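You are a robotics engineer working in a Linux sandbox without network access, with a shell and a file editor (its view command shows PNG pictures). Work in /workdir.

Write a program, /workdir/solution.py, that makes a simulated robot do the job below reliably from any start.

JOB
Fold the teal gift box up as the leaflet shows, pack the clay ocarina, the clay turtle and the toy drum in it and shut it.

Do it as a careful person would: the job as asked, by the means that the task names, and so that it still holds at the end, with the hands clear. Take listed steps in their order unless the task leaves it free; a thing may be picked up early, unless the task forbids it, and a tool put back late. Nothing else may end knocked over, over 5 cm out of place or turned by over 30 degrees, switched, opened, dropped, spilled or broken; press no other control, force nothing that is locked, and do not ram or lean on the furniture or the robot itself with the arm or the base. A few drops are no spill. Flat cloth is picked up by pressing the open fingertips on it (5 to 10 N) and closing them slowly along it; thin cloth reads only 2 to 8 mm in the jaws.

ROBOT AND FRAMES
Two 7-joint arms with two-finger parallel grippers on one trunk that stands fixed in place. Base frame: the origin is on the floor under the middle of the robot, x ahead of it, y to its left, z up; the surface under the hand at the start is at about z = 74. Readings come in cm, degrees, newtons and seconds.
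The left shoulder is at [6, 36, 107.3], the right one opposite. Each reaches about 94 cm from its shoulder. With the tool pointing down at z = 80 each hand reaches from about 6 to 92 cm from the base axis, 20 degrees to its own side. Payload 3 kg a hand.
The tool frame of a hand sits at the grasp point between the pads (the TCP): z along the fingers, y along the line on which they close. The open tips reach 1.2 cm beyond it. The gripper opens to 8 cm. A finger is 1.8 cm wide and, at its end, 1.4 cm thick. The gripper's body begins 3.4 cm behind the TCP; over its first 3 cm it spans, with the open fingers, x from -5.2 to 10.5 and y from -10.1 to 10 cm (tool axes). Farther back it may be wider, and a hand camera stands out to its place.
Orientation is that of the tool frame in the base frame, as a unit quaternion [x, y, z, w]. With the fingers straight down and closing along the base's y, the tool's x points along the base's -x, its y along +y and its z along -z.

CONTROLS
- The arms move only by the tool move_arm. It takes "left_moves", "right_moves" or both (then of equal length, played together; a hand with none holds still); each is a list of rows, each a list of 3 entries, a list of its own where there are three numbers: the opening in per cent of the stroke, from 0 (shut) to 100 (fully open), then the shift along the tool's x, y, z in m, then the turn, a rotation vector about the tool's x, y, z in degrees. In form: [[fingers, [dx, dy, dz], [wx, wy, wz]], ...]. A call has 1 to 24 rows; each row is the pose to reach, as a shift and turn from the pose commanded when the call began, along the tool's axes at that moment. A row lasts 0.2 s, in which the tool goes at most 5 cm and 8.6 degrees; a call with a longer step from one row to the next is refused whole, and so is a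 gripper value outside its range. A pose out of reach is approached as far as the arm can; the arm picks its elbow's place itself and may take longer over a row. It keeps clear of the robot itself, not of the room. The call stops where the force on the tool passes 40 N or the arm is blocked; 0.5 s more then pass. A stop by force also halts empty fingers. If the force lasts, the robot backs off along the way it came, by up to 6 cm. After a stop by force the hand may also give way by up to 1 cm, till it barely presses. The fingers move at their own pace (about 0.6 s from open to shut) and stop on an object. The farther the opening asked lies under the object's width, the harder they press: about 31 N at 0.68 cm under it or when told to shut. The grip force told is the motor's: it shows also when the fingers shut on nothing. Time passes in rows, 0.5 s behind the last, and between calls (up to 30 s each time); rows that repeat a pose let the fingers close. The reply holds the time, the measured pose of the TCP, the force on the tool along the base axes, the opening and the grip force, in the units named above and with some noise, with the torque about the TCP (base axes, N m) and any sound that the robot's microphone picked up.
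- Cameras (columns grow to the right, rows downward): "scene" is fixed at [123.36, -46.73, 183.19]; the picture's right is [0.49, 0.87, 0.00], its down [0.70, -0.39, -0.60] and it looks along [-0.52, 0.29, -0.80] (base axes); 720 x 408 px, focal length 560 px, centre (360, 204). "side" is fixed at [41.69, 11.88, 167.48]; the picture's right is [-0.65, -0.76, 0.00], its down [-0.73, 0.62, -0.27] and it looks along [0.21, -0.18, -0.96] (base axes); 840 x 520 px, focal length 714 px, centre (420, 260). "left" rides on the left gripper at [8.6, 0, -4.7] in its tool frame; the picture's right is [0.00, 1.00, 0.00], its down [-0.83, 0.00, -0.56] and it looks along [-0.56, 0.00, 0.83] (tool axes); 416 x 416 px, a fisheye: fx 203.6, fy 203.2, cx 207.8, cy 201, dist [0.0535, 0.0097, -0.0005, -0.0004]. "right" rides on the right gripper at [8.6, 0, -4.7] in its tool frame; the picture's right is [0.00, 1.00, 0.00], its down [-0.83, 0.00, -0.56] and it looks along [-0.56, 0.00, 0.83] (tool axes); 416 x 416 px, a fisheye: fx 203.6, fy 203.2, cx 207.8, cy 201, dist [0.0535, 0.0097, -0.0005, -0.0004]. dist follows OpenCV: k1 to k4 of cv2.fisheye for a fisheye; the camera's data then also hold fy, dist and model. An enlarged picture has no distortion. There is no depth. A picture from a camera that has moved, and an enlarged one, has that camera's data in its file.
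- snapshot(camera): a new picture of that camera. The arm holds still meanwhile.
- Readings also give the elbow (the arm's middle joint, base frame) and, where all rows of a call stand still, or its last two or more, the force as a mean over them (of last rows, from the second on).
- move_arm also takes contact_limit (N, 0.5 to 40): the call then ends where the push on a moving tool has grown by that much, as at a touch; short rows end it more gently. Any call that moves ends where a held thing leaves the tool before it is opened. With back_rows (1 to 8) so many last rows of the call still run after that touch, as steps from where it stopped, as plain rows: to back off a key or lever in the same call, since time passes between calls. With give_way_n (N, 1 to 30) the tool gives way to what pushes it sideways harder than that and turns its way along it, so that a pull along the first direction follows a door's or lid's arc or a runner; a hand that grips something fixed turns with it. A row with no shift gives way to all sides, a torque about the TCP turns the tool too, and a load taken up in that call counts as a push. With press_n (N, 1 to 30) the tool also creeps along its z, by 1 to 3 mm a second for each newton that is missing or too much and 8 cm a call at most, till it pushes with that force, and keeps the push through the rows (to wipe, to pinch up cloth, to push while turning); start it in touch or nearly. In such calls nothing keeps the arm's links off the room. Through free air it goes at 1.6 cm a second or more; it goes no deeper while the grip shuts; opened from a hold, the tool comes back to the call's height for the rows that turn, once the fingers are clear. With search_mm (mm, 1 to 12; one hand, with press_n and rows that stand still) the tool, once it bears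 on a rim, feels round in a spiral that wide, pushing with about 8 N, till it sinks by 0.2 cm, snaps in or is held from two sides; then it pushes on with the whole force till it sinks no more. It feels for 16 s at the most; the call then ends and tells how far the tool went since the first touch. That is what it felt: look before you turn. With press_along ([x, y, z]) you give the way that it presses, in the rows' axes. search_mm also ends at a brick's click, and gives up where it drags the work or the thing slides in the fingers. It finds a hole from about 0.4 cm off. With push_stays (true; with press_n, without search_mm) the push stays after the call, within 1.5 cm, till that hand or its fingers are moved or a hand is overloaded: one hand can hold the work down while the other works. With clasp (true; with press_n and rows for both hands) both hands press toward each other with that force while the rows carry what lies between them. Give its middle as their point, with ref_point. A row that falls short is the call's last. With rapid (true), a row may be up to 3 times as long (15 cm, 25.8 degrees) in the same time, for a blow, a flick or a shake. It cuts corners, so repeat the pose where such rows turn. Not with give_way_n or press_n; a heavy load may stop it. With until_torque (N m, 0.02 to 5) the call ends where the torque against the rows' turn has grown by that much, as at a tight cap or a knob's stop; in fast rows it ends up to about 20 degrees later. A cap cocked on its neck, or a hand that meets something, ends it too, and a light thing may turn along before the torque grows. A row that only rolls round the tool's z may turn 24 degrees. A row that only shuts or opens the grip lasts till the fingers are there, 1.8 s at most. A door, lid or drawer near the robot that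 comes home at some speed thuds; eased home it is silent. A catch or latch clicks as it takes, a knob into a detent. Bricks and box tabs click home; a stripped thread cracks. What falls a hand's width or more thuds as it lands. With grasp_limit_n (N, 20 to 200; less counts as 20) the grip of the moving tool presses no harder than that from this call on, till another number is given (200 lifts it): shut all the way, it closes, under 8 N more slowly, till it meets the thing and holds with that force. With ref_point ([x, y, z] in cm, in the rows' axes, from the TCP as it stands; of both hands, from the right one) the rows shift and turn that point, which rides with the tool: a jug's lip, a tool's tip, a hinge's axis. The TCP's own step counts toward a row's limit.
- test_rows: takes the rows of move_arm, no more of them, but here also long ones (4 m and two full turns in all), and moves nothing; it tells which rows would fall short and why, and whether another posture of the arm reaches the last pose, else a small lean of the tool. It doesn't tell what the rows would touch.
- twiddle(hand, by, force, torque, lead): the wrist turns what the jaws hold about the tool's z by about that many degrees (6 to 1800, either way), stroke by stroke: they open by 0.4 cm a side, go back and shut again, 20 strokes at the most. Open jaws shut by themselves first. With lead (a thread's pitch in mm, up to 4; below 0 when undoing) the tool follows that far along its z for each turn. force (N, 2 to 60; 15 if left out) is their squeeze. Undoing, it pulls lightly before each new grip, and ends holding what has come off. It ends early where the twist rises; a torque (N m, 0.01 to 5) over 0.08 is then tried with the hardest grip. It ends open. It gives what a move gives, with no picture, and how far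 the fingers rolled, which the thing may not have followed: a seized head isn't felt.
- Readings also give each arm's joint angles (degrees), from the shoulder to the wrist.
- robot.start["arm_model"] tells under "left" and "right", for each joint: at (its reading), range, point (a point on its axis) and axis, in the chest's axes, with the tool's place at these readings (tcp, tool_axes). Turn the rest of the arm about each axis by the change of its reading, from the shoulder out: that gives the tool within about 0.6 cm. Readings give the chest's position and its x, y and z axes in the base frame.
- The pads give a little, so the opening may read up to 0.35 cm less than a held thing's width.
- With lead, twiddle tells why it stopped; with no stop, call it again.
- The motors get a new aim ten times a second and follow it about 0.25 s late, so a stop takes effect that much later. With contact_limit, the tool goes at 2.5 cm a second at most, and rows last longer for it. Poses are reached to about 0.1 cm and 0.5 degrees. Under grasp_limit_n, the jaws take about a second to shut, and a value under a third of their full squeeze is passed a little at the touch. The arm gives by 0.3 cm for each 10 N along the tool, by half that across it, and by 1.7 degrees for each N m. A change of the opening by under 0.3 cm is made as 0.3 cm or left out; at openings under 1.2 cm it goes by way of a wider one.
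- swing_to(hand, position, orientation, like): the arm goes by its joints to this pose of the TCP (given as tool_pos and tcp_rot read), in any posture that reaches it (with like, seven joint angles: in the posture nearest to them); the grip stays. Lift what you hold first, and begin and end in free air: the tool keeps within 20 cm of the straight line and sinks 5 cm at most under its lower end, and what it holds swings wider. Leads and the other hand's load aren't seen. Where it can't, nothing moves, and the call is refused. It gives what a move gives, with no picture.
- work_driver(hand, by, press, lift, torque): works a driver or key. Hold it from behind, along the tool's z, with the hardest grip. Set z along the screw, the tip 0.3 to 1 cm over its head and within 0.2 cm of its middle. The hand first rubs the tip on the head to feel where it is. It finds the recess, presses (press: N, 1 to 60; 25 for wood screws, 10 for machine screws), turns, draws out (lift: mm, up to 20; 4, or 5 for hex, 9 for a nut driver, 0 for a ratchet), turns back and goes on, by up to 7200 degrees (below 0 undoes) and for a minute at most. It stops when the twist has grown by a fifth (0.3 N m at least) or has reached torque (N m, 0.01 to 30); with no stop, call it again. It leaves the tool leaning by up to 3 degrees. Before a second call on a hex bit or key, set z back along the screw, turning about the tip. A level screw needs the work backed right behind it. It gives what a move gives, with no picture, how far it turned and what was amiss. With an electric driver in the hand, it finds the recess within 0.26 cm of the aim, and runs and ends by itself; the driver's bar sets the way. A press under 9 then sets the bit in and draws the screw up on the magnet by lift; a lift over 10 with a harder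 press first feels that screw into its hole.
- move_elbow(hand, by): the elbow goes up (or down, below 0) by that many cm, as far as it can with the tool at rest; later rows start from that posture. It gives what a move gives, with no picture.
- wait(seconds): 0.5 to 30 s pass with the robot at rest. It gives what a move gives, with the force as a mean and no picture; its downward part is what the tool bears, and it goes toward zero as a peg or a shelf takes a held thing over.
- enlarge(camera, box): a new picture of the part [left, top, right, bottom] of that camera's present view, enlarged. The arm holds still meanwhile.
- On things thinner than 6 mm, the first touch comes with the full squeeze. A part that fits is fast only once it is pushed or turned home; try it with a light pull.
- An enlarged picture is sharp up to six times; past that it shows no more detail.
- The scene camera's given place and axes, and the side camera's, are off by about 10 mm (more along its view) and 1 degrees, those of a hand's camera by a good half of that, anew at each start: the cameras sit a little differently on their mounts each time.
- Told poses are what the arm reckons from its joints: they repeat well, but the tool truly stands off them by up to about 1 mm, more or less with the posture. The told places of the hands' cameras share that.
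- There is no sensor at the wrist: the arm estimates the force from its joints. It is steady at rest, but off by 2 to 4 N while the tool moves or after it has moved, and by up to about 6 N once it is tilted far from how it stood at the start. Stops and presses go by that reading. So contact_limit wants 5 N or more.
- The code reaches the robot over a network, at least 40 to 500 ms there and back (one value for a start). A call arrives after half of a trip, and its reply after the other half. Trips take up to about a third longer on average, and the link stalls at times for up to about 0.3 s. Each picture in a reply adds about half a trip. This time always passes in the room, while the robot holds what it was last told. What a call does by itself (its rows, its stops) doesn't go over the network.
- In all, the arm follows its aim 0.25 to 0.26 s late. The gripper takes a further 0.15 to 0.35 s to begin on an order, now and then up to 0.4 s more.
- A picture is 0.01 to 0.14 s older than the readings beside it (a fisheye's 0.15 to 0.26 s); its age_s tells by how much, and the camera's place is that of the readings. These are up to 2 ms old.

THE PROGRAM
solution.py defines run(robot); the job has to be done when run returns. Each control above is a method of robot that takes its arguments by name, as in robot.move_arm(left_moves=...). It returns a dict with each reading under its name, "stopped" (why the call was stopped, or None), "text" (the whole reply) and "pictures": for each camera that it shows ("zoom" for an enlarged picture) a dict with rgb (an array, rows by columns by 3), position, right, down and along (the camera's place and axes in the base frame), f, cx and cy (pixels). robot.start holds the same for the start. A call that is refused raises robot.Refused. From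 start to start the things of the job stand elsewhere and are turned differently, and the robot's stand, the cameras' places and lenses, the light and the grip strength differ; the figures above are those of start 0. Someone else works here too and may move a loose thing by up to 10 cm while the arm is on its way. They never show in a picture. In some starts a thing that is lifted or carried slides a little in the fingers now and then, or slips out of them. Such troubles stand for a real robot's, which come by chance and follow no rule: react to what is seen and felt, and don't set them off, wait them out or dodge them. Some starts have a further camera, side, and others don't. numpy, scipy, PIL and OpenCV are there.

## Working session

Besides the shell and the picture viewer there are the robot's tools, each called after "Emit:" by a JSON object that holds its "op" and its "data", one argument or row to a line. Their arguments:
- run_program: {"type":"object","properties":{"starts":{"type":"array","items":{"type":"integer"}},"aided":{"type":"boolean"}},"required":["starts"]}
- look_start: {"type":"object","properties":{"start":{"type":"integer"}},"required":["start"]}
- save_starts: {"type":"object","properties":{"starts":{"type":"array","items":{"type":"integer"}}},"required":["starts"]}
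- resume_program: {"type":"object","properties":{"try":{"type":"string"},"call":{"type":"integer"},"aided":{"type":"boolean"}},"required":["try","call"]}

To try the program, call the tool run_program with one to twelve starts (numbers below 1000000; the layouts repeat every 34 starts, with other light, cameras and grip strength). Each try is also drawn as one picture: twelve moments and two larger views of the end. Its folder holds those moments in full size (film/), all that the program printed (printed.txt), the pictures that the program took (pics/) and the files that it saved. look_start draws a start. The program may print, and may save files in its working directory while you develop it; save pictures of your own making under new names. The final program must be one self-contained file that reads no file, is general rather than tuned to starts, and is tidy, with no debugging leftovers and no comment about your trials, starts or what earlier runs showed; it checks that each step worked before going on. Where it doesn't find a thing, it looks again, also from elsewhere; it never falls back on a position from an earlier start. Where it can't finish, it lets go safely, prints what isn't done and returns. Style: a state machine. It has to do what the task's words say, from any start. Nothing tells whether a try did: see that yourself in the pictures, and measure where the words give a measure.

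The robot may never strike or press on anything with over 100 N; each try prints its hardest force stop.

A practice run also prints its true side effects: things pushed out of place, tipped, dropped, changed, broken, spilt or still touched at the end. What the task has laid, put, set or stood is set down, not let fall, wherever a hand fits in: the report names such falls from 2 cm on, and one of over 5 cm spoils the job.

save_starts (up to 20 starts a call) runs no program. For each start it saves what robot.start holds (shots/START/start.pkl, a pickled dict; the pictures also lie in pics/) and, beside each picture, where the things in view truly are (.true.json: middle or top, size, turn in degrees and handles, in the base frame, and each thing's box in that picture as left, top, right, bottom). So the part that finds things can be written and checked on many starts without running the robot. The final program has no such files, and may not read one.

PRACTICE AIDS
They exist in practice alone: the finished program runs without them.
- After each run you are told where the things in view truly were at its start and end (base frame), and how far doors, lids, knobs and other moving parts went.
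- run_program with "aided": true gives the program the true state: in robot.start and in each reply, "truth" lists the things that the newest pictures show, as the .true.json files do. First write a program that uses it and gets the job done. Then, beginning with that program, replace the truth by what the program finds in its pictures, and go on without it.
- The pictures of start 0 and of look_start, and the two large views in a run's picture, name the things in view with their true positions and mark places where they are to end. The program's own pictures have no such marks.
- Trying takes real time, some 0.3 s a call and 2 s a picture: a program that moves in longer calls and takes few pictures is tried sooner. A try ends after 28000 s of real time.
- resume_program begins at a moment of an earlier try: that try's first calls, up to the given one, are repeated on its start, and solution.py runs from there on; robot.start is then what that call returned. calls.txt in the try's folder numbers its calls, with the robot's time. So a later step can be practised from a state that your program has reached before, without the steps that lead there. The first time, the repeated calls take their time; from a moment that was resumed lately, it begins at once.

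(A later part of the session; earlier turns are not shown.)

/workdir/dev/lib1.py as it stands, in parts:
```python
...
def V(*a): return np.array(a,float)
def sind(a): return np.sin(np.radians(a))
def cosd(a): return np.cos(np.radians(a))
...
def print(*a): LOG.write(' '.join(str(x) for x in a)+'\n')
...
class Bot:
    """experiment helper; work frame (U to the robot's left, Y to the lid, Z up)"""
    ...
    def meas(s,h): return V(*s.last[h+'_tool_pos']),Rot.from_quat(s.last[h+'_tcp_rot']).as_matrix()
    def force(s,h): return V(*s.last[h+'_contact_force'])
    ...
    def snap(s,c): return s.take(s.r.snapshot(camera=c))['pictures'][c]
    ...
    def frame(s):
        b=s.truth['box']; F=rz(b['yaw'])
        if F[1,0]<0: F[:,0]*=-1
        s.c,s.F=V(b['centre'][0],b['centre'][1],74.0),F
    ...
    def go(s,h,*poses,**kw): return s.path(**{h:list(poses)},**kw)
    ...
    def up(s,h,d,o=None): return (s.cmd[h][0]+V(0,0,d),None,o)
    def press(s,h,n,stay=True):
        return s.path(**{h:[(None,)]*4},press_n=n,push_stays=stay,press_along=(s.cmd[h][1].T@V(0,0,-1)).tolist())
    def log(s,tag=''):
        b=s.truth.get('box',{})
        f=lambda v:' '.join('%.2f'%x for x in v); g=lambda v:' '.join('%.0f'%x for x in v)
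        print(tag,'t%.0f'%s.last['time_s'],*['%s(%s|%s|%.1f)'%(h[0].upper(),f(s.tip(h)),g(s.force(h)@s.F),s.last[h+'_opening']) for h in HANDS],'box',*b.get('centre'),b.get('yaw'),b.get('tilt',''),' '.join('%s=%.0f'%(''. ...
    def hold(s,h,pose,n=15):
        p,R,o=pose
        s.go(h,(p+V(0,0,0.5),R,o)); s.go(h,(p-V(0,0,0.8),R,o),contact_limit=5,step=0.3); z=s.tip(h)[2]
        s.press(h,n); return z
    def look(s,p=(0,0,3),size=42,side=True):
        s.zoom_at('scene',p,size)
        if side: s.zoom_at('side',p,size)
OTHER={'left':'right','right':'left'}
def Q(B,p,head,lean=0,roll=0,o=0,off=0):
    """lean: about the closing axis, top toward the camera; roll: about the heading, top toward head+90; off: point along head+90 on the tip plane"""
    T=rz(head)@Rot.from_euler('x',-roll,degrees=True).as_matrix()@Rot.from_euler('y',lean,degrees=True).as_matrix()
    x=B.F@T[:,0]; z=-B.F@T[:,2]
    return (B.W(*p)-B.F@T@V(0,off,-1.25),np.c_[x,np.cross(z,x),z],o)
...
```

```bash
cd /workdir && for f in f11 f13; do echo "=== $f"; cat dev/$f.py; done; cat lg.sh last.sh; ls tries 2>/dev/null | tail -5
```

```text
=== f11
def run(robot):
    B=Bot(robot); Q=B.Q; P=B.P
    H=lambda o,dz=0:Q((7.65,-3.5,3.2+dz),270,20,0,o)
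    def G(b,o=0,dz=0,psi=0):
        roll=np.interp(b,[0,40,90],[8,30,30]); r=1.7+dz; a=b+psi
        return Q((-3,7.16+5.11*cosd(b)+13.2*cosd(a)-r*sind(roll),0.15+5.11*sind(b)+13.2*sind(a)+r*cosd(roll)),180,10,roll,o)
    B.path(left=[H(5,10),H(5)],right=[G(0,5,9),G(0,5)])
    B.go('left',H(0),H(0),grasp_limit_n=50); r=B.go('right',G(0),G(0),grasp_limit_n=30); B.log('gripped')
    for a0,a1 in ((0,20),(20,50),(50,88)):
        B.go('right',*[G(a,0,0,np.interp(a,[0,20,80,88],[0,8,8,2])) for a in np.arange(a0+2,a1+1,2)]); B.log('c%d'%a1)
    B.look((0,3,8),48,False)
    B.go('right',*[G(a) for a in np.arange(86,23,-4)]); B.log('down')
    B.go('right',G(24,3),G(24,6),G(24,6,5)); B.snap('side'); B.log('released')
    def A(b,psi,r,roll,o=7):
        a=b+psi
        return Q((-2,7.16+5.11*cosd(b)+r*cosd(a)+0.15*sind(a),0.15+5.11*sind(b)+r*sind(a)-0.15*cosd(a)-1.5*max(0,cosd(a))),180,10,-roll,o,-o/2)
    keys=[(17,0,14.6,20),(17,0,13.4,20),(28,8,13.2,20),(50,15,12.6,15),(72,20,11.5,10),(82,28,11,5),None,(90,45,10.5,0),(90,60,10,0),(90,70,10,0),(90,78,10,0),(90,86,10,0)]
    p=A(*keys[0]); B.go('right',(p[0]+V(0,0,7),p[1],7),p); B.log('behind'); k0=keys[0]
    for k1 in keys[1:]:
        if k1 is None:
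            B.look((0,3,8),48)
            B.go('left',H(4),(None,)); B.go('left',H(4,3.5),Q((16,-10,8),270,20,0,4),Q((22,-8,14),270,0,0,4)); B.log('holder off'); continue
        n=int(abs(k1[0]+k1[1]-k0[0]-k0[1])/2)+1
        ks=[V(*k0)+(V(*k1)-V(*k0))*t for t in np.linspace(0,1,n+1)[1:]]
        r=B.go('right',*[A(*k,o=np.interp(k[1],[45,60],[7,2])) for k in ks]); k0=k1; B.log(str(k1[:2]))
        if k1[1] in (60,70): B.look((0,0,6),30,False)
        if r['stopped']: break
    for n in (6,14):
        r=B.press('right',n,False); B.log('press %d'%n); print([l for l in r['text'].split('\n') if l.startswith('heard')])
    B.go('right',B.up('right',3),step=0.3); B.go('right',B.up('right',12),P((-22,0,20),180)); B.log('off')
    B.r.wait(seconds=5); B.look((0,0,5),34); B.log('end')
=== f13
def lid_hold(B,g,y,tilt=0):
    s=SG[g]; r=y-7.16
    H=lambda a,dz=0:B.Q((s*4.4,7.16+r*cosd(a)-dz*sind(a),0.45+r*sind(a)+dz*cosd(a)),90-90*s,10,-s*min(a,30),4)
    if tilt: B.go(g,H(tilt,9),*[H(a) for a in np.arange(tilt+8,5,-4)])
    else: B.go(g,H(0,9),H(0,2))
    z=B.hold(g,H(0,0.15),24); B.log('held %.2f'%z)
    return H
def top_hold(B,g,n=15,d=0):
    s=SG[g]; H=lambda z:B.Q((s*6,-7.1+d,z),270,15,0,8,-s*4.7)
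    B.go(g,H(13),H(7.2)); z=B.hold(g,H(5.9),n); B.log('top %.2f'%z)
def lift(B,h,T,edge,length,push):
    B.go(h,T(edge+1.5,9,0),T(edge+1,1.5,0),T(edge+1,0.0,0))
    d0=B.cmd[h][0].copy(); out=T(edge+2,0.0,0)[0]-d0
    B.go(h,T(edge-1.2,0.0,0),contact_limit=5,step=0.15); B.log('edge')
    hinge=edge+1+(B.meas(h)[0]-d0)@out-length; r=length-push
    A=lambda a:T(hinge+r*cosd(a)+0.15*sind(a),0.15+r*sind(a)-0.15*cosd(a),np.interp(a,[10,50],[0,15]))
    B.go(h,A(0)); B.go(h,*[A(a) for a in np.arange(3,49,3)]); B.log('lifted')
    B.go(h,T(hinge+length+1,2.2,10),step=1); B.log('let go')
    return hinge
def push_over(B,h,S,hinge,length,top,press=0):
    def C(a):
        r=length+np.interp(a,[15,50,90,150],[-0.25,-0.8,-1.2,-1.3])
        return S(hinge+r*cosd(a)+0.15*sind(a),0.15+r*sind(a)-0.15*cosd(a)-np.interp(a,[15,50,75],[0.6,0.4,0]),a)
    B.go(h,S(hinge+length+1,2.2,15),S(hinge+length+0.8,0.5,15),C(15))
    B.go(h,*[C(a) for a in np.arange(20,61,4)]); B.log('c60')
    B.go(h,*[C(a) for a in np.arange(65,top+1,5)]); B.log('c%d'%top)
    if press: B.press(h,press,False); B.r.wait(seconds=1.5); B.log('press')
    B.go(h,*[C(a) for a in np.arange(top-5,(69 if press else 40),-10)]); B.go(h,B.up(h,6)); B.log('off')
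def run(robot):
    B=Bot(robot); P=B.P; Q=B.Q
    h,g='left','right'; s=SG[h]; head=90-90*s
    lid_hold(B,g,16.8)
    TF=lambda d,z,roll:Q((s*4.4,d,z),head,0,s*roll,0,-s*1.25)
    SF=lambda d,z,a:Q((s*4.4,d,z),head,np.interp(a,[50,90,150],[0,8,4]),s*np.interp(a,[15,50,100,150],[8,15,10,0]),0,-s*1.25)
    hinge=lift(B,h,TF,29.9,4.3,0.4); d=hinge-25.57
    push_over(B,h,SF,hinge,4.3,100)
    B.go(g,B.up(g,9),Q((-s*12,8,13),180-head,10,0,8)); top_hold(B,g,15,d)
    def G(b,o=0,dz=0,psi=0,dy=0):
        roll=np.interp(b,[0,40],[0,12]); r=1.5+dz; a=b+psi
        return Q((s*3,d+dy+7.16+5.11*cosd(b)+13.25*cosd(a)-r*sind(roll),0.15+5.11*sind(b)+13.25*sind(a)+r*cosd(roll)),head,10,-s*roll,o)
    B.go(h,G(0,8,8,dy=1),G(0,8,dy=1)); B.go(h,*[G(0,o,dy=o/8) for o in np.arange(7.5,0.9,-0.5)])
    B.go(h,G(0),G(0),grasp_limit_n=30); B.log('gripped')
    for a0,a1 in ((0,20),(20,50),(50,92)):
        B.go(h,*[G(a,0,0,np.interp(a,[0,20,70,92],[0,6,6,6])) for a in np.arange(a0+2,a1+1,2)]); B.log('c%d'%a1)
    B.go(h,*[G(a) for a in np.arange(88,31,-4)]); B.log('down')
    B.go(h,G(32,3),G(32,7),G(32,7,6)); B.snap('side'); B.log('released')
    B.go(g,B.up(g,9),Q((-s*12,8,18),180-head,10,0,4)); B.go(h,Q((s*16,24,16),head,0,0,0)); B.log('free')
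    lid_hold(B,g,16.8,28)
    B.go(h,SF(31.5,10,15)); push_over(B,h,SF,hinge,4.3,165,14)
    for k in (g,h):
        t=SG[k]
        H=lid_hold(B,OTHER[k],19); B.go(k,B.up(k,9))
        hinge=lift(B,k,lambda d,z,roll:Q((t*d,20.2,z),90,0,-t*roll,0,t*1.25),11.47,4.28,0.27)
        push_over(B,k,lambda d,z,a:P((t*d,20.2,z),90-90*t,t*9,0,0,(-t*0.9,0)),hinge,4.28,165,14)
    B.go(h,P((s*20,14,14),head))
    B.go(g,*[H(a) for a in np.arange(3,37,3)],H(36,8)); B.go(g,P((-s*20,8,20),180-head)); B.look((0,10,3),50); B.log('end')
#!/bin/bash
# lg.sh 'regex of angle keys to drop' [L|R hand to drop]
./last.sh 200 | sed -E "s/ ($1)=-?[0-9]+//g; s/${2:-Q}\([^)]*\) //"
#!/bin/bash
# prints the log of the newest run
d=$(ls -d runs/* | sort -V | tail -${2:-1} | head -1); echo $d; tail -${1:-80} $d/log.txt | cut -c1-${3:-260}
```

View /workdir/start0/pics/000_scene.png

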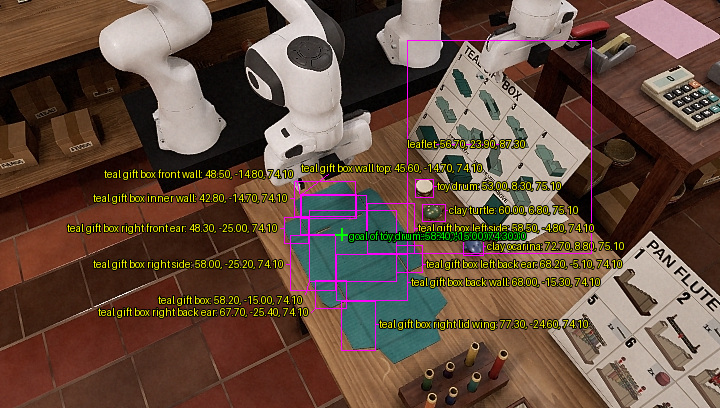

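```bash
cd /workdir && ls runs | tail -30; ls runs/028*; ./last.sh 60; ls v | head -50; cat dev/f9.py; cat dev/f12.py
```

```text
003_start25
004_start25
005_start25
006_start25
007_start25
008_start25
009_start25
010_start25
011_start25
012_start2
013_start2
014_start2
015_start2
016_start2
017_start2
018_start2
019_start2
020_start2
021_start2
022_start2
023_start2
024_start2
025_start2
026_start2
027_start2
028_start2
calls.txt
film
film.png
log.txt
pics
printed.txt
solution.py
runs/028_start2
held 0.43 t297 L(17.90 8.04 14.04|-3 0 1|0.0) R(-4.37 16.80 0.39|-1 5 25|4.0) box 56.3 -3.8 74.2 91.0 0 lbe=83 lfe=90 ls=89 rbe=83 rfe=90 rlw=1 rs=89
edge t302 L(4.42 31.65 0.01|-2 -1 -1|0.0) R(-4.38 16.80 0.39|-1 5 26|4.0) box 56.3 -3.8 74.2 91.0 0 iw=92 lbe=83 lfe=90 ls=89 rbe=83 rlw=1 rs=89
lifted t307 L(4.39 30.06 2.70|-3 1 0|0.0) R(-4.37 16.80 0.39|-1 5 25|4.0) box 56.3 -3.8 74.2 91.0 0 iw=92 lbe=83 lfe=90 ls=89 rbe=83 rlw=1 rs=89
let go t308 L(4.41 32.57 1.97|-2 1 -0|0.0) R(-4.37 16.80 0.39|-1 5 25|4.0) box 56.3 -3.8 74.2 91.0 0 iw=92 lbe=83 lfe=90 ls=89 rbe=83 rlw=1 rs=89
c60 t312 L(4.36 29.10 2.43|-3 -1 0|0.0) R(-4.37 16.80 0.39|-1 5 25|4.0) box 56.3 -3.8 74.2 91.0 0 iw=92 lbe=83 lfe=90 ls=89 rbe=83 rlw=1 rs=89
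c100 t314 L(4.39 26.90 3.05|-2 -1 -0|0.0) R(-4.37 16.79 0.39|-1 5 26|4.0) box 56.3 -3.7 74.2 91.0 0 iw=92 lbe=83 lfe=90 ls=89 rbe=83 rlw=1 rs=89
off t317 L(4.42 29.97 7.82|-3 -0 0|0.0) R(-4.37 16.79 0.39|-1 5 26|4.0) box 56.3 -3.7 74.2 91.0 0 iw=92 lbe=83 lfe=90 ls=89 rbe=83 rlw=1 rs=89
top 5.50 t327 L(4.36 29.89 7.79|-3 -1 -0|0.0) R(-10.63 -6.67 5.38|-0 1 13|8.0) box 56.2 -3.8 74.2 91.0 1 fw=89 iw=92 lbe=83 lfe=90 ls=89 rfe=90 rlw=1 wt=88
gripped t336 L(2.92 26.00 1.57|-2 1 0|0.0) R(-10.61 -6.70 5.36|-1 1 14|8.0) box 56.3 -3.8 74.2 91.0 1 fw=89 iw=92 lbe=83 lfe=90 ls=89 rfe=90 rlw=1 wt=88
c20 t338 L(2.95 24.20 9.13|-1 1 -1|0.0) R(-10.60 -6.70 5.36|-1 1 14|8.0) box 56.3 -3.8 74.2 91.0 0 fw=89 iw=92 lbe=83 lfe=90 ls=89 rfe=90 rlw=1 wt=88
c50 t342 L(2.99 17.96 16.45|-1 1 -1|0.0) R(-10.60 -6.70 5.36|-1 1 14|8.0) box 56.3 -3.8 74.2 91.0 0 fw=89 iw=92 lbe=83 lfe=90 ls=89 rbe=83 rfe=90 rlw=1 wt=88
c92 t347 L(2.93 5.28 19.72|-0 -0 0|0.0) R(-10.60 -6.70 5.36|-1 1 15|8.0) box 56.3 -3.8 74.2 91.0 0 fw=89 iw=92 lbe=83 lfe=90 ls=89 rbe=83 rfe=90 rs=89 wt=88
down t350 L(3.01 22.98 11.32|-2 1 1|0.0) R(-10.63 -6.72 5.37|1 0 15|8.0) box 56.3 -3.8 74.2 91.0 0 fw=89 iw=92 lbe=83 lfe=90 ls=89 rfe=90 rlw=1 wt=88
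released t352 L(2.98 21.95 17.22|-0 -1 -1|7.0) R(-10.63 -6.72 5.37|0 1 16|8.0) box 56.3 -3.8 74.2 91.0 0 fw=89 iw=92 lbe=83 lfe=90 ls=89 rfe=90 rlw=1 rs=89 wt=88
free t358 L(16.06 23.88 15.92|-2 -0 0|0.0) R(-12.01 8.10 17.37|-0 -1 0|4.0) box 56.2 -3.8 74.2 91.0 0 iw=92 lbe=83 lfe=90 ls=89 rbe=83 rlw=1 wt=88
held 0.65 t365 L(16.00 23.90 15.92|-1 -0 -0|0.0) R(-4.30 16.62 0.43|-1 2 25|4.0) box 56.1 -4.0 74.2 90.0 0 iw=92 lbe=81 lfe=90 ls=90 rbe=83 rlw=1 rs=89
c60 t371 L(4.39 29.25 2.52|-2 0 -1|0.0) R(-4.29 16.62 0.42|0 3 25|4.0) box 56.1 -4.0 74.2 90.0 0 iw=92 lbe=81 lfe=90 ls=91 rbe=83 rlw=1 rs=89
c165 t376 L(4.35 24.54 1.05|-1 1 0|0.0) R(-4.29 16.62 0.42|1 3 26|4.0) box 56.1 -4.0 74.2 90.0 0 iw=92 lbe=81 lfe=90 ls=91 rbe=83 rlw=1 rs=89
press t377 L(4.35 24.54 0.31|2 2 15|0.0) R(-4.29 16.62 0.42|0 3 26|4.0) box 56.1 -4.0 74.1 90.0 0 iw=92 lbe=81 lfe=90 ls=91 rbe=83 rlw=1 rs=89
off t383 L(4.49 28.48 8.37|-1 0 2|0.0) R(-4.29 16.61 0.42|-0 4 25|4.0) box 56.1 -4.0 74.2 90.0 0 iw=92 lbe=81 lfe=90 ls=91 rbe=83 rlw=1 rs=89
held 0.43 t388 L(4.36 19.09 0.38|3 4 23|3.9) R(-4.28 16.61 0.42|-1 1 25|4.0) box 56.1 -4.0 74.1 90.0 0 iw=92 lbe=81 lfe=90 ls=91 rbe=83 rlw=1 rs=89
edge t396 L(4.36 19.09 0.38|4 5 24|3.9) R(-12.70 20.22 0.06|-3 -0 0|0.0) box 56.1 -4.0 74.2 90.0 0 iw=92 lbe=81 ls=91 rbe=83 rfe=90 rlw=1 rs=89
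lifted t400 L(4.36 19.09 0.38|4 4 24|3.9) R(-11.35 20.23 2.75|-6 -1 1|0.0) box 56.1 -4.0 74.2 90.0 0 iw=92 lbe=81 llw=44 ls=91 rbe=83 rfe=90 rlw=1 rs=89
let go t402 L(4.36 19.09 0.38|3 4 22|3.9) R(-13.67 20.22 2.01|2 -1 -0|0.0) box 56.1 -4.0 74.2 90.0 0 iw=92 lbe=81 llw=18 ls=91 rbe=83 rfe=90 rlw=1 rs=89
c60 t408 L(4.36 19.09 0.38|4 5 24|3.9) R(-9.99 20.23 2.68|-4 -0 3|0.0) box 56.1 -4.0 74.2 90.0 0 iw=92 lbe=81 llw=61 ls=91 rbe=83 rfe=90 rlw=1 rs=89
c165 t413 L(4.36 19.06 0.39|4 5 24|3.9) R(-5.21 20.15 0.96|0 -1 4|0.0) box 56.1 -4.0 74.2 90.0 0 iw=92 lbe=81 llw=163 ls=91 rbe=83 rfe=90 rlw=1 rs=89
press t414 L(4.36 19.05 0.39|4 5 24|3.9) R(-5.13 20.16 0.54|2 -3 12|0.0) box 56.1 -4.0 74.2 90.0 0 iw=92 lbe=81 llw=172 ls=91 rbe=83 rfe=90 rlw=1 rs=89
off t420 L(4.35 19.06 0.39|4 4 24|3.9) R(-9.40 20.25 8.59|1 -0 -1|0.0) box 56.1 -4.0 74.2 90.0 0 iw=92 lbe=81 llw=98 ls=91 rbe=83 rfe=90 rlw=1 rs=89
held 0.44 t426 L(4.35 19.04 0.39|3 4 24|3.9) R(-4.50 18.99 0.39|-5 2 24|4.0) box 56.1 -4.0 74.2 90.0 0 iw=92 lbe=81 lfe=90 llw=98 ls=91 rbe=83 rlw=1 rs=89
edge t433 L(12.94 20.24 0.06|1 0 -0|0.0) R(-4.50 18.99 0.39|-4 2 25|4.0) box 56.1 -4.0 74.2 90.0 0 iw=92 lbe=81 lfe=90 llw=98 ls=91 rbe=83 rlw=1 rs=89
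lifted t437 L(11.60 20.26 2.76|7 3 2|0.0) R(-4.50 18.99 0.39|-5 2 25|4.0) box 56.1 -4.0 74.2 90.0 0 iw=92 lbe=81 lfe=90 llw=98 ls=91 rbe=83 rlw=46 rs=89
let go t438 L(13.92 20.14 2.01|-3 0 -0|0.0) R(-4.50 18.99 0.39|-6 3 26|4.0) box 56.1 -4.0 74.2 90.0 0 iw=92 lbe=81 lfe=90 llw=98 ls=91 rbe=83 rlw=18 rs=89
c60 t445 L(10.24 20.29 2.67|4 -2 2|0.0) R(-4.49 18.99 0.39|-5 2 24|4.0) box 56.1 -4.0 74.2 90.0 0 iw=92 lbe=81 lfe=90 llw=98 ls=91 rbe=83 rlw=61 rs=89
c165 t450 L(5.42 20.25 1.09|-1 1 3|0.0) R(-4.49 18.98 0.39|-4 2 25|4.0) box 56.1 -4.0 74.2 90.0 0 iw=92 lbe=81 lfe=90 llw=98 ls=91 rbe=83 rlw=161 rs=89
press t451 L(5.29 20.25 0.55|-2 2 12|0.0) R(-4.49 18.98 0.39|-4 2 24|4.0) box 56.1 -4.0 74.2 90.0 0 iw=92 lbe=81 lfe=90 llw=98 ls=91 rbe=83 rlw=172 rs=89
off t457 L(9.74 20.16 8.55|-1 0 -1|0.0) R(-4.49 18.98 0.39|-5 1 24|4.0) box 56.1 -4.0 74.2 90.0 0 iw=92 lbe=81 lfe=90 llw=98 ls=91 rbe=83 rlw=97 rs=89
end t463 L(19.92 13.84 13.94|-3 1 0|0.0) R(-19.99 8.06 19.98|2 0 -1|0.0) box 56.4 -3.8 74.2 91.0 0 lbe=82 llw=98 ls=91 rbe=83 rfe=90 rlw=97 rs=89
a.png
b.png
def holder(B,g,y):
    s=SG[g]; H=lambda z:B.P((s*4.4,y,z),90-90*s,s*10,0,5)
    B.go(g,H(9),H(2)); z=B.hold(g,H(0.6),24); B.log('held %.2f'%z)
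def fold(B,h,T,edge,length,tag,push=0.25):
    """T(d,z,a): pose with the inner tip corner at distance d, height z"""
    B.go(h,T(edge+1.5,9,0),T(edge+0.8,1.5,0),T(edge+0.6,0.03,0))
    d0=B.cmd[h][0].copy(); out=T(edge+1.6,0.03,0)[0]-d0
    B.go(h,T(edge-1,0.03,0),contact_limit=5,step=0.15); B.log(tag+' edge')
    e=edge+0.6+(B.meas(h)[0]-d0)@out; hinge=e-length
    def A(a):
        r=length+np.interp(a,[0,30,70,110],[-push,-push,-0.55,-1.2])
        return T(hinge+r*cosd(a)+0.15*sind(a),0.18+r*sind(a)-0.15*cosd(a),a)
    B.go(h,A(0)); B.log('push')
    for a0,a1,da in ((0,30,3),(30,54,3),(54,90,4),(90,130,5),(130,165,5)):
        B.go(h,*[A(a) for a in np.arange(a0+da,a1+1,da)]); B.log('a%d'%a1)
    B.press(h,14,False); B.log('press')
    B.r.wait(seconds=1.5); B.snap('side'); B.log('waited')
    B.go(h,*[A(a) for a in np.arange(160,59,-10)]); B.go(h,B.up(h,5)); B.log('off')
def run(robot):
    B=Bot(robot); P=B.P
    holder(B,'left',16.8)
    fold(B,'right',lambda d,z,a:P((-4.4,d,z),180,np.interp(a,[50,90,150],[0,-8,-4]),np.interp(a,[10,50,100,150],[0,15,10,0]),0,(0,-1.25)),29.9,4.3,'flap',0.4)
    B.go('left',B.up('left',9))
    B.path(left=[P((20,8,14),90)],right=[P((-20,8,14),90)]); B.look((0,12,3),50); B.log('end')
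def lid_hold(B,g,y,tilt=0):
    s=SG[g]; r=y-7.16
    H=lambda a,dz=0:B.Q((s*4.4,7.16+r*cosd(a),0.45+r*sind(a)+dz),90-90*s,10,0,4)
    if tilt: B.go(g,H(tilt,8),*[H(a) for a in np.arange(tilt+8,5,-4)])
    else: B.go(g,H(0,9),H(0,2))
    z=B.hold(g,H(0,0.15),24); B.log('held %.2f'%z)
    return H
def find_edge(B,h,T,edge):
    B.go(h,T(edge+1.5,9,0),T(edge+1,1.5,0),T(edge+1,0.03,0))
    d0=B.cmd[h][0].copy(); out=T(edge+2,0.03,0)[0]-d0
    B.go(h,T(edge-1.2,0.03,0),contact_limit=5,step=0.15); B.log('edge')
    return edge+1+(B.meas(h)[0]-d0)@out
def arc(T,hinge,length,push):
    def A(a):
        r=length+np.interp(a,[0,30,70,110],[-push,-push,-0.55,-1.2])
        return T(hinge+r*cosd(a)+0.15*sind(a),0.18+r*sind(a)-0.15*cosd(a),a)
    return A
def over(B,h,A,a0):
    for a0,a1,da in ((a0,54,3),(54,90,4),(90,165,5)):
        B.go(h,*[A(a) for a in np.arange(a0+da,a1+1,da)]); B.log('a%d'%a1)
    B.press(h,14,False); B.r.wait(seconds=1.5); B.log('press')
    B.go(h,*[A(a) for a in np.arange(160,69,-10)]); B.go(h,B.up(h,5)); B.log('off')
def run(robot):
    B=Bot(robot); P=B.P; Q=B.Q
    lid_hold(B,'left',16.8)
    TF=lambda d,z,a:Q((-4.4,d,z),180,np.interp(a,[50,90,150],[0,8,4]),-np.interp(a,[10,50,100,150],[0,15,10,0]),0,1.25)
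    hinge=find_edge(B,'right',TF,29.9)-4.3; A=arc(TF,hinge,4.3,0.4); d=hinge-25.57
    B.go('right',A(0)); B.go('right',*[A(a) for a in np.arange(3,55,3)]); B.go('right',*[A(a) for a in np.arange(58,103,4)]); B.log('flap up')
    B.go('right',A(60),TF(30,3.5,20),TF(30,9,0))
    H=lambda o,dz=0:Q((7.65,-3.5+d,3.2+dz),270,20,0,o)
    B.go('left',B.up('left',9),Q((12,8,13),0,10,0,5),H(5,10),H(5))
    def G(b,o=0,dz=0,psi=0,dy=0):
        roll=np.interp(b,[0,40,90],[0,25,30]); r=1.5+dz; a=b+psi
        return Q((-3,d+dy+7.16+5.11*cosd(b)+13.25*cosd(a)-r*sind(roll),0.15+5.11*sind(b)+13.25*sind(a)+r*cosd(roll)),180,10,roll,o)
    B.go('left',H(0),H(0),grasp_limit_n=50)
    B.go('right',G(0,8,8,dy=1),G(0,8,dy=1)); B.go('right',*[G(0,o,dy=o/8) for o in np.arange(7.5,0.9,-0.5)])
    B.go('right',G(0),G(0),grasp_limit_n=30); B.log('gripped')
    for a0,a1 in ((0,20),(20,50),(50,92)):
        B.go('right',*[G(a,0,0,np.interp(a,[0,20,70,92],[0,6,6,6])) for a in np.arange(a0+2,a1+1,2)]); B.log('c%d'%a1)
    B.go('right',*[G(a) for a in np.arange(88,27,-4)]); B.log('down')
    B.go('right',G(28,3),G(28,7),G(28,7,6)); B.snap('side'); B.log('released')
    B.go('left',H(4),(None,)); B.go('left',H(4,9),Q((12,8,16),0,10,0,5)); B.go('right',Q((-16,24,16),180,0,0,0)); B.look((0,10,4),48); B.log('free')
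    lid_hold(B,'left',16.8,26)
    A=arc(TF,hinge,4.3,0.7)
    B.go('right',TF(31.5,10,0),TF(31.5,0.6,0),A(15)); B.log('at flap'); over(B,'right',A,15)
    for h in ('left','right'):
        s=SG[h]; g=OTHER[h]
        H=lid_hold(B,g,19); B.go(h,B.up(h,9))
        def T(d,z,a):
            t=np.interp(a,[50,95],[0,1])
            return P((s*d,20.2,z),90-90*s*t,s*np.interp(a,[10,50,95],[0,15,10]),0,0,(-s*(1.25-0.35*t+0.3*sind(180*t)),0))
        A=arc(T,find_edge(B,h,T,11.47)-4.28,4.28,0.27); B.go(h,A(0)); over(B,h,A,0)
    B.go('right',P((-20,14,14),180))
    B.go('left',*[H(a) for a in np.arange(3,34,3)],H(33,8)); B.go('left',P((20,8,16),90)); B.look((0,10,3),50); B.log('end')
```

```bash
cd /workdir
cat > dev/f14.py <<'E'
def lid_hold(B,g,y,tilt=0):
    s=SG[g]; r=y-7.16
    H=lambda a,dz=0:B.Q((s*4.4,7.16+r*cosd(a)-dz*sind(a),0.45+r*sind(a)+dz*cosd(a)),90-90*s,10,-s*min(a,30),4)
    if tilt: B.go(g,H(tilt,9),*[H(a) for a in np.arange(tilt+8,5,-4)])
    else: B.go(g,H(0,9),H(0,2))
    z=B.hold(g,H(0,0.15),24); B.log('held %.2f'%z)
    return H
def top_hold(B,g,n=15,d=0):
    s=SG[g]; H=lambda z:B.Q((s*6,-7.1+d,z),270,15,0,8,-s*4.7)
    B.go(g,H(13),H(7.2)); z=B.hold(g,H(5.9),n); B.log('top %.2f'%z)
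def lift(B,h,T,edge,length,push):
    z=0.05
    B.go(h,T(edge+1.5,9,0),T(edge+1,1.5,0),T(edge+1,z,0))
    d0=B.cmd[h][0].copy(); out=T(edge+2,z,0)[0]-d0; f0=B.force(h)
    for k in range(4):
        B.go(h,T(edge-1.2,z,0),contact_limit=5,step=0.15); B.log('edge')
        e=edge+1+(B.meas(h)[0]-d0)@out
        B.go(h,T(e-push,z,0)); B.log('push %.1f'%((B.force(h)-f0)@out))
        if (B.force(h)-f0)@out>3.5: break
    hinge=e-length; r=length-push
    A=lambda a:T(hinge+r*cosd(a)+0.15*sind(a),0.15+z+r*sind(a)-0.15*cosd(a),np.interp(a,[10,50],[0,15]))
    B.go(h,*[A(a) for a in np.arange(3,49,3)]); B.log('lifted')
    B.go(h,T(hinge+length+1,2.2,10),step=1); B.log('let go')
    return hinge
def push_over(B,h,S,hinge,length,top,press=0):
    def C(a):
        r=length+np.interp(a,[15,50,90,150],[-0.25,-0.8,-1.2,-1.3])
        return S(hinge+r*cosd(a)+0.15*sind(a),0.15+r*sind(a)-0.15*cosd(a)-np.interp(a,[15,50,75],[0.6,0.4,0]),a)
    B.go(h,S(hinge+length+1,2.2,15),S(hinge+length+0.8,0.5,15),C(15))
    B.go(h,*[C(a) for a in np.arange(20,61,4)]); B.log('c60')
    B.go(h,*[C(a) for a in np.arange(65,top+1,5)]); B.log('c%d'%top)
    if press: B.press(h,press,False); B.r.wait(seconds=1.5); B.log('press')
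    B.go(h,*[C(a) for a in np.arange(top-5,(69 if press else 40),-10)]); B.go(h,B.up(h,6)); B.log('off')
def lidwork(B):
    P=B.P; Q=B.Q
    h,g='left','right'; s=SG[h]; head=90-90*s
    lid_hold(B,g,16.8)
    TF=lambda d,z,roll:Q((s*4.4,d,z),head,0,s*roll,0,-s*1.25)
    SF=lambda d,z,a:Q((s*4.4,d,z),head,np.interp(a,[50,90,150],[0,8,4]),s*np.interp(a,[15,50,100,150],[8,15,10,0]),0,-s*1.25)
    hinge=lift(B,h,TF,29.9,4.3,0.4); d=hinge-25.57
    push_over(B,h,SF,hinge,4.3,100)
    B.go(g,B.up(g,9),Q((-s*12,8,13),180-head,10,0,8)); top_hold(B,g,15,d)
    def G(b,o=0,dz=0,psi=0,dy=0):
        roll=np.interp(b,[0,40],[0,12]); r=1.5+dz; a=b+psi
        return Q((s*3,d+dy+7.16+5.11*cosd(b)+13.25*cosd(a)-r*sind(roll),0.15+5.11*sind(b)+13.25*sind(a)+r*cosd(roll)),head,10,-s*roll,o)
    B.go(h,G(0,8,8,dy=1),G(0,8,dy=1)); B.go(h,*[G(0,o,dy=o/8) for o in np.arange(7.5,0.9,-0.5)])
    B.go(h,G(0),G(0),grasp_limit_n=30); B.log('gripped')
    for a0,a1 in ((0,20),(20,50),(50,92)):
        B.go(h,*[G(a,0,0,np.interp(a,[0,20,70,92],[0,6,6,6])) for a in np.arange(a0+2,a1+1,2)]); B.log('c%d'%a1)
    B.go(h,*[G(a) for a in np.arange(88,31,-4)]); B.log('down')
    B.go(h,G(32,3),G(32,7),G(32,7,6)); B.snap('side'); B.log('released')
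    B.go(g,B.up(g,9),Q((-s*12,8,18),180-head,10,0,4)); B.go(h,Q((s*16,24,16),head,0,0,0)); B.log('free')
    lid_hold(B,g,16.8,28)
    B.go(h,SF(31.5,10,15)); push_over(B,h,SF,hinge,4.3,165,14)
    for k in (g,h):
        t=SG[k]
        H=lid_hold(B,OTHER[k],19); B.go(k,B.up(k,9))
        hinge=lift(B,k,lambda d,z,roll:Q((t*d,20.2,z),90,0,-t*roll,0,t*1.25),11.47,4.28,0.27)
        push_over(B,k,lambda d,z,a:P((t*d,20.2,z),90-90*t,t*9,0,0,(-t*0.9,0)),hinge,4.28,165,14)
    B.go(h,P((s*20,14,14),head))
    B.go(g,*[H(a) for a in np.arange(3,37,3)],H(36,8)); B.go(g,P((-s*20,8,20),180-head)); B.look((0,10,3),50); B.log('end')
def heard(r): return [l for l in r['text'].split('\n') if l.startswith('heard')]
def shut(B,b0=20):
    P=B.P; Q=B.Q; B.frame()
    h,g='left','right'; s=SG[h]; head=90-90*s
    B.go(g,Q((-s*14,0,18),180-head,10,0,8)); top_hold(B,g,15)
    def A(b,psi,r,roll,o=7):
        a=b+psi
        return Q((s*3,7.16+5.11*cosd(b)+r*cosd(a)+0.15*sind(a),0.15+5.11*sind(b)+r*sind(a)-0.15*cosd(a)-1.5*max(0,cosd(a))),head,10,s*roll,o,s*o/2)
    keys=[(b0-3,0,14.6,20),(b0-3,0,13.4,20),(b0+8,8,13.2,20),(50,15,12.6,15),(72,20,11.5,10),(82,28,11,5),(90,45,10.5,0),(90,55,10,0),None,(90,62,10,0),(90,70,10,0),(90,78,10,0),(90,86,10,0)]
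    p=A(*keys[0]); B.go(h,(p[0]+V(0,0,9),p[1],7)); B.go(h,p); B.log('behind'); k0=keys[0]
    for k1 in keys[1:]:
        if k1 is None:
            B.look((0,0,8),40)
            B.go(g,B.up(g,1),Q((-s*12,-12,8),270,15,0,8,s*4.7),Q((-s*18,-12,14),270,15,0,8,s*4.7)); B.log('holder off'); continue
        n=int(abs(k1[0]+k1[1]-k0[0]-k0[1])/2)+1
        ks=[V(*k0)+(V(*k1)-V(*k0))*t for t in np.linspace(0,1,n+1)[1:]]
        r=B.go(h,*[A(*k,o=np.interp(k[1],[45,60],[7,2])) for k in ks]); k0=k1; B.log(str(k1[:2])+str(heard(r)))
        if k1[1] in (62,70,78): B.look((0,0,6),30,False)
        if r['stopped']: break
    for n in (6,14):
        r=B.press(h,n,False); B.log('press %d'%n); print(heard(r))
    B.go(h,B.up(h,3),step=0.3); B.go(h,B.up(h,12),P((s*22,0,20),head)); B.log('off')
    B.r.wait(seconds=5); B.look((0,0,5),34); B.log('end')
def run(robot):
    B=Bot(robot); lidwork(B); shut(B,np.clip(B.truth['back wall']['now'],15,35))
E
cat dev/lib1.py dev/f14.py > solution.py
```

```text
(no output)
```

Emit:
{"op": "resume_program", "data": {
  "try": "022_start2",
  "call": 186,
  "aided": true
}}

```text
start 2: the program ran to its end; ended at 517 s after 114 calls; force stops 0; side effects: none; picture: runs/029_start2/film.png
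truly, at the start (base frame, cm): teal gift box middle [59.5, -3.9, 74.1], turned 91.0 degrees; clay ocarina middle [64.4, 14.5, 75.1], turned -19.0 degrees; teal gift box inside top [59.3, -3.9, 74.3], turned 91.0 degrees; clay turtle middle [65.9, 21.5, 75.1], turned 170.0 degrees; toy drum middle [43.8, 14.4, 75.1], turned 152.0 degrees; leaflet middle [59.8, 38.0, 87.3], turned 5.0 degrees; teal gift box left back ear middle [50.0, -14.4, 74.1], turned to 0.0 degrees (shut 90.0, open 0.0); teal gift box left side middle [59.7, -14.1, 74.1], turned to -0.0 degrees (shut 90.0, open 0.0); teal gift box back wall middle [49.7, -4.2, 74.1], turned to -0.0 degrees (shut 90.0, open 0.0); teal gift box left lid wing middle [40.5, -13.5, 74.1], turned to 0.0 degrees (shut 90.0, open 0.0); teal gift box lid middle [40.5, -4.4, 74.1], turned to 0.0 degrees (shut 90.0, open 0.0); teal gift box left front ear middle [69.5, -13.9, 74.1], turned to -0.0 degrees (shut 90.0, open 0.0); teal gift box right back ear middle [49.5, 6.0, 74.1], turned to 0.0 degrees (shut 90.0, open 0.0); teal gift box front wall middle [69.2, -3.7, 74.1], turned to -0.0 degrees (shut 90.0, open 0.0); teal gift box lid flap middle [31.8, -4.6, 74.1], turned to 0.0 degrees (shut 90.0, open 0.0); teal gift box right lid wing middle [40.0, 4.7, 74.1], turned to 0.0 degrees (shut 90.0, open 0.0)
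truly, at the end (base frame, cm): teal gift box middle [55.9, -3.5, 74.2], turned 90.0 degrees; clay ocarina middle [64.4, 14.5, 75.1], turned -19.0 degrees; teal gift box inside top [55.7, -3.5, 74.3], turned 90.0 degrees; clay turtle middle [65.9, 21.5, 75.1], turned 170.0 degrees; toy drum middle [43.8, 14.4, 75.1], turned 152.0 degrees; teal gift box right lid wing middle [48.2, 3.5, 84.5], turned to 95.6 degrees (shut 90.0, open 0.0); leaflet middle [59.8, 38.0, 87.3], turned 5.0 degrees; teal gift box left side middle [55.9, -11.2, 76.7], turned to 89.3 degrees (shut 90.0, open 0.0); teal gift box right side middle [55.9, 4.2, 76.7], turned to 89.4 degrees (shut 90.0, open 0.0); teal gift box lid flap middle [49.3, -3.5, 90.5], turned to 97.2 degrees (shut 90.0, open 0.0); teal gift box wall top middle [62.7, -3.5, 79.3], turned to 87.6 degrees (shut 90.0, open 0.0); teal gift box right front ear middle [62.7, 1.3, 76.7], turned to 89.6 degrees (shut 90.0, open 0.0); teal gift box right back ear middle [48.9, 1.3, 76.7], turned to 86.3 degrees (shut 90.0, open 0.0); teal gift box front wall middle [63.1, -3.5, 76.7], turned to 89.4 degrees (shut 90.0, open 0.0); teal gift box lid middle [46.3, -3.5, 84.5], turned to 51.7 degrees (shut 90.0, open 0.0); teal gift box inner wall middle [62.4, -3.5, 76.8], turned to 91.6 degrees (shut 90.0, open 0.0)
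truly, parts that move: teal gift box left back ear turns from 90 (shut) to 0 (open) degrees: 0 at the start, 0 to 88.4 on the way, 82.2 at the end; teal gift box left side turns from 90 (shut) to 0 (open) degrees: -0 at the start, -0 to 89.4 on the way, 89.3 at the end; teal gift box back wall turns from 90 (shut) to 0 (open) degrees: -0 at the start, -0 to 88.5 on the way, 86.6 at the end; teal gift box left lid wing turns from 90 (shut) to 0 (open) degrees: 0 at the start, 0 to 171.2 on the way, 95 at the end; teal gift box lid turns from 90 (shut) to 0 (open) degrees: 0 at the start, -0.1 to 92.5 on the way, 51.7 at the end; teal gift box left front ear turns from 90 (shut) to 0 (open) degrees: -0 at the start, -0 to 89.8 on the way, 89.6 at the end; teal gift box right back ear turns from 90 (shut) to 0 (open) degrees: 0 at the start, 0 to 90.2 on the way, 86.3 at the end; teal gift box front wall turns from 90 (shut) to 0 (open) degrees: -0 at the start, -0 to 89.7 on the way, 89.4 at the end
```

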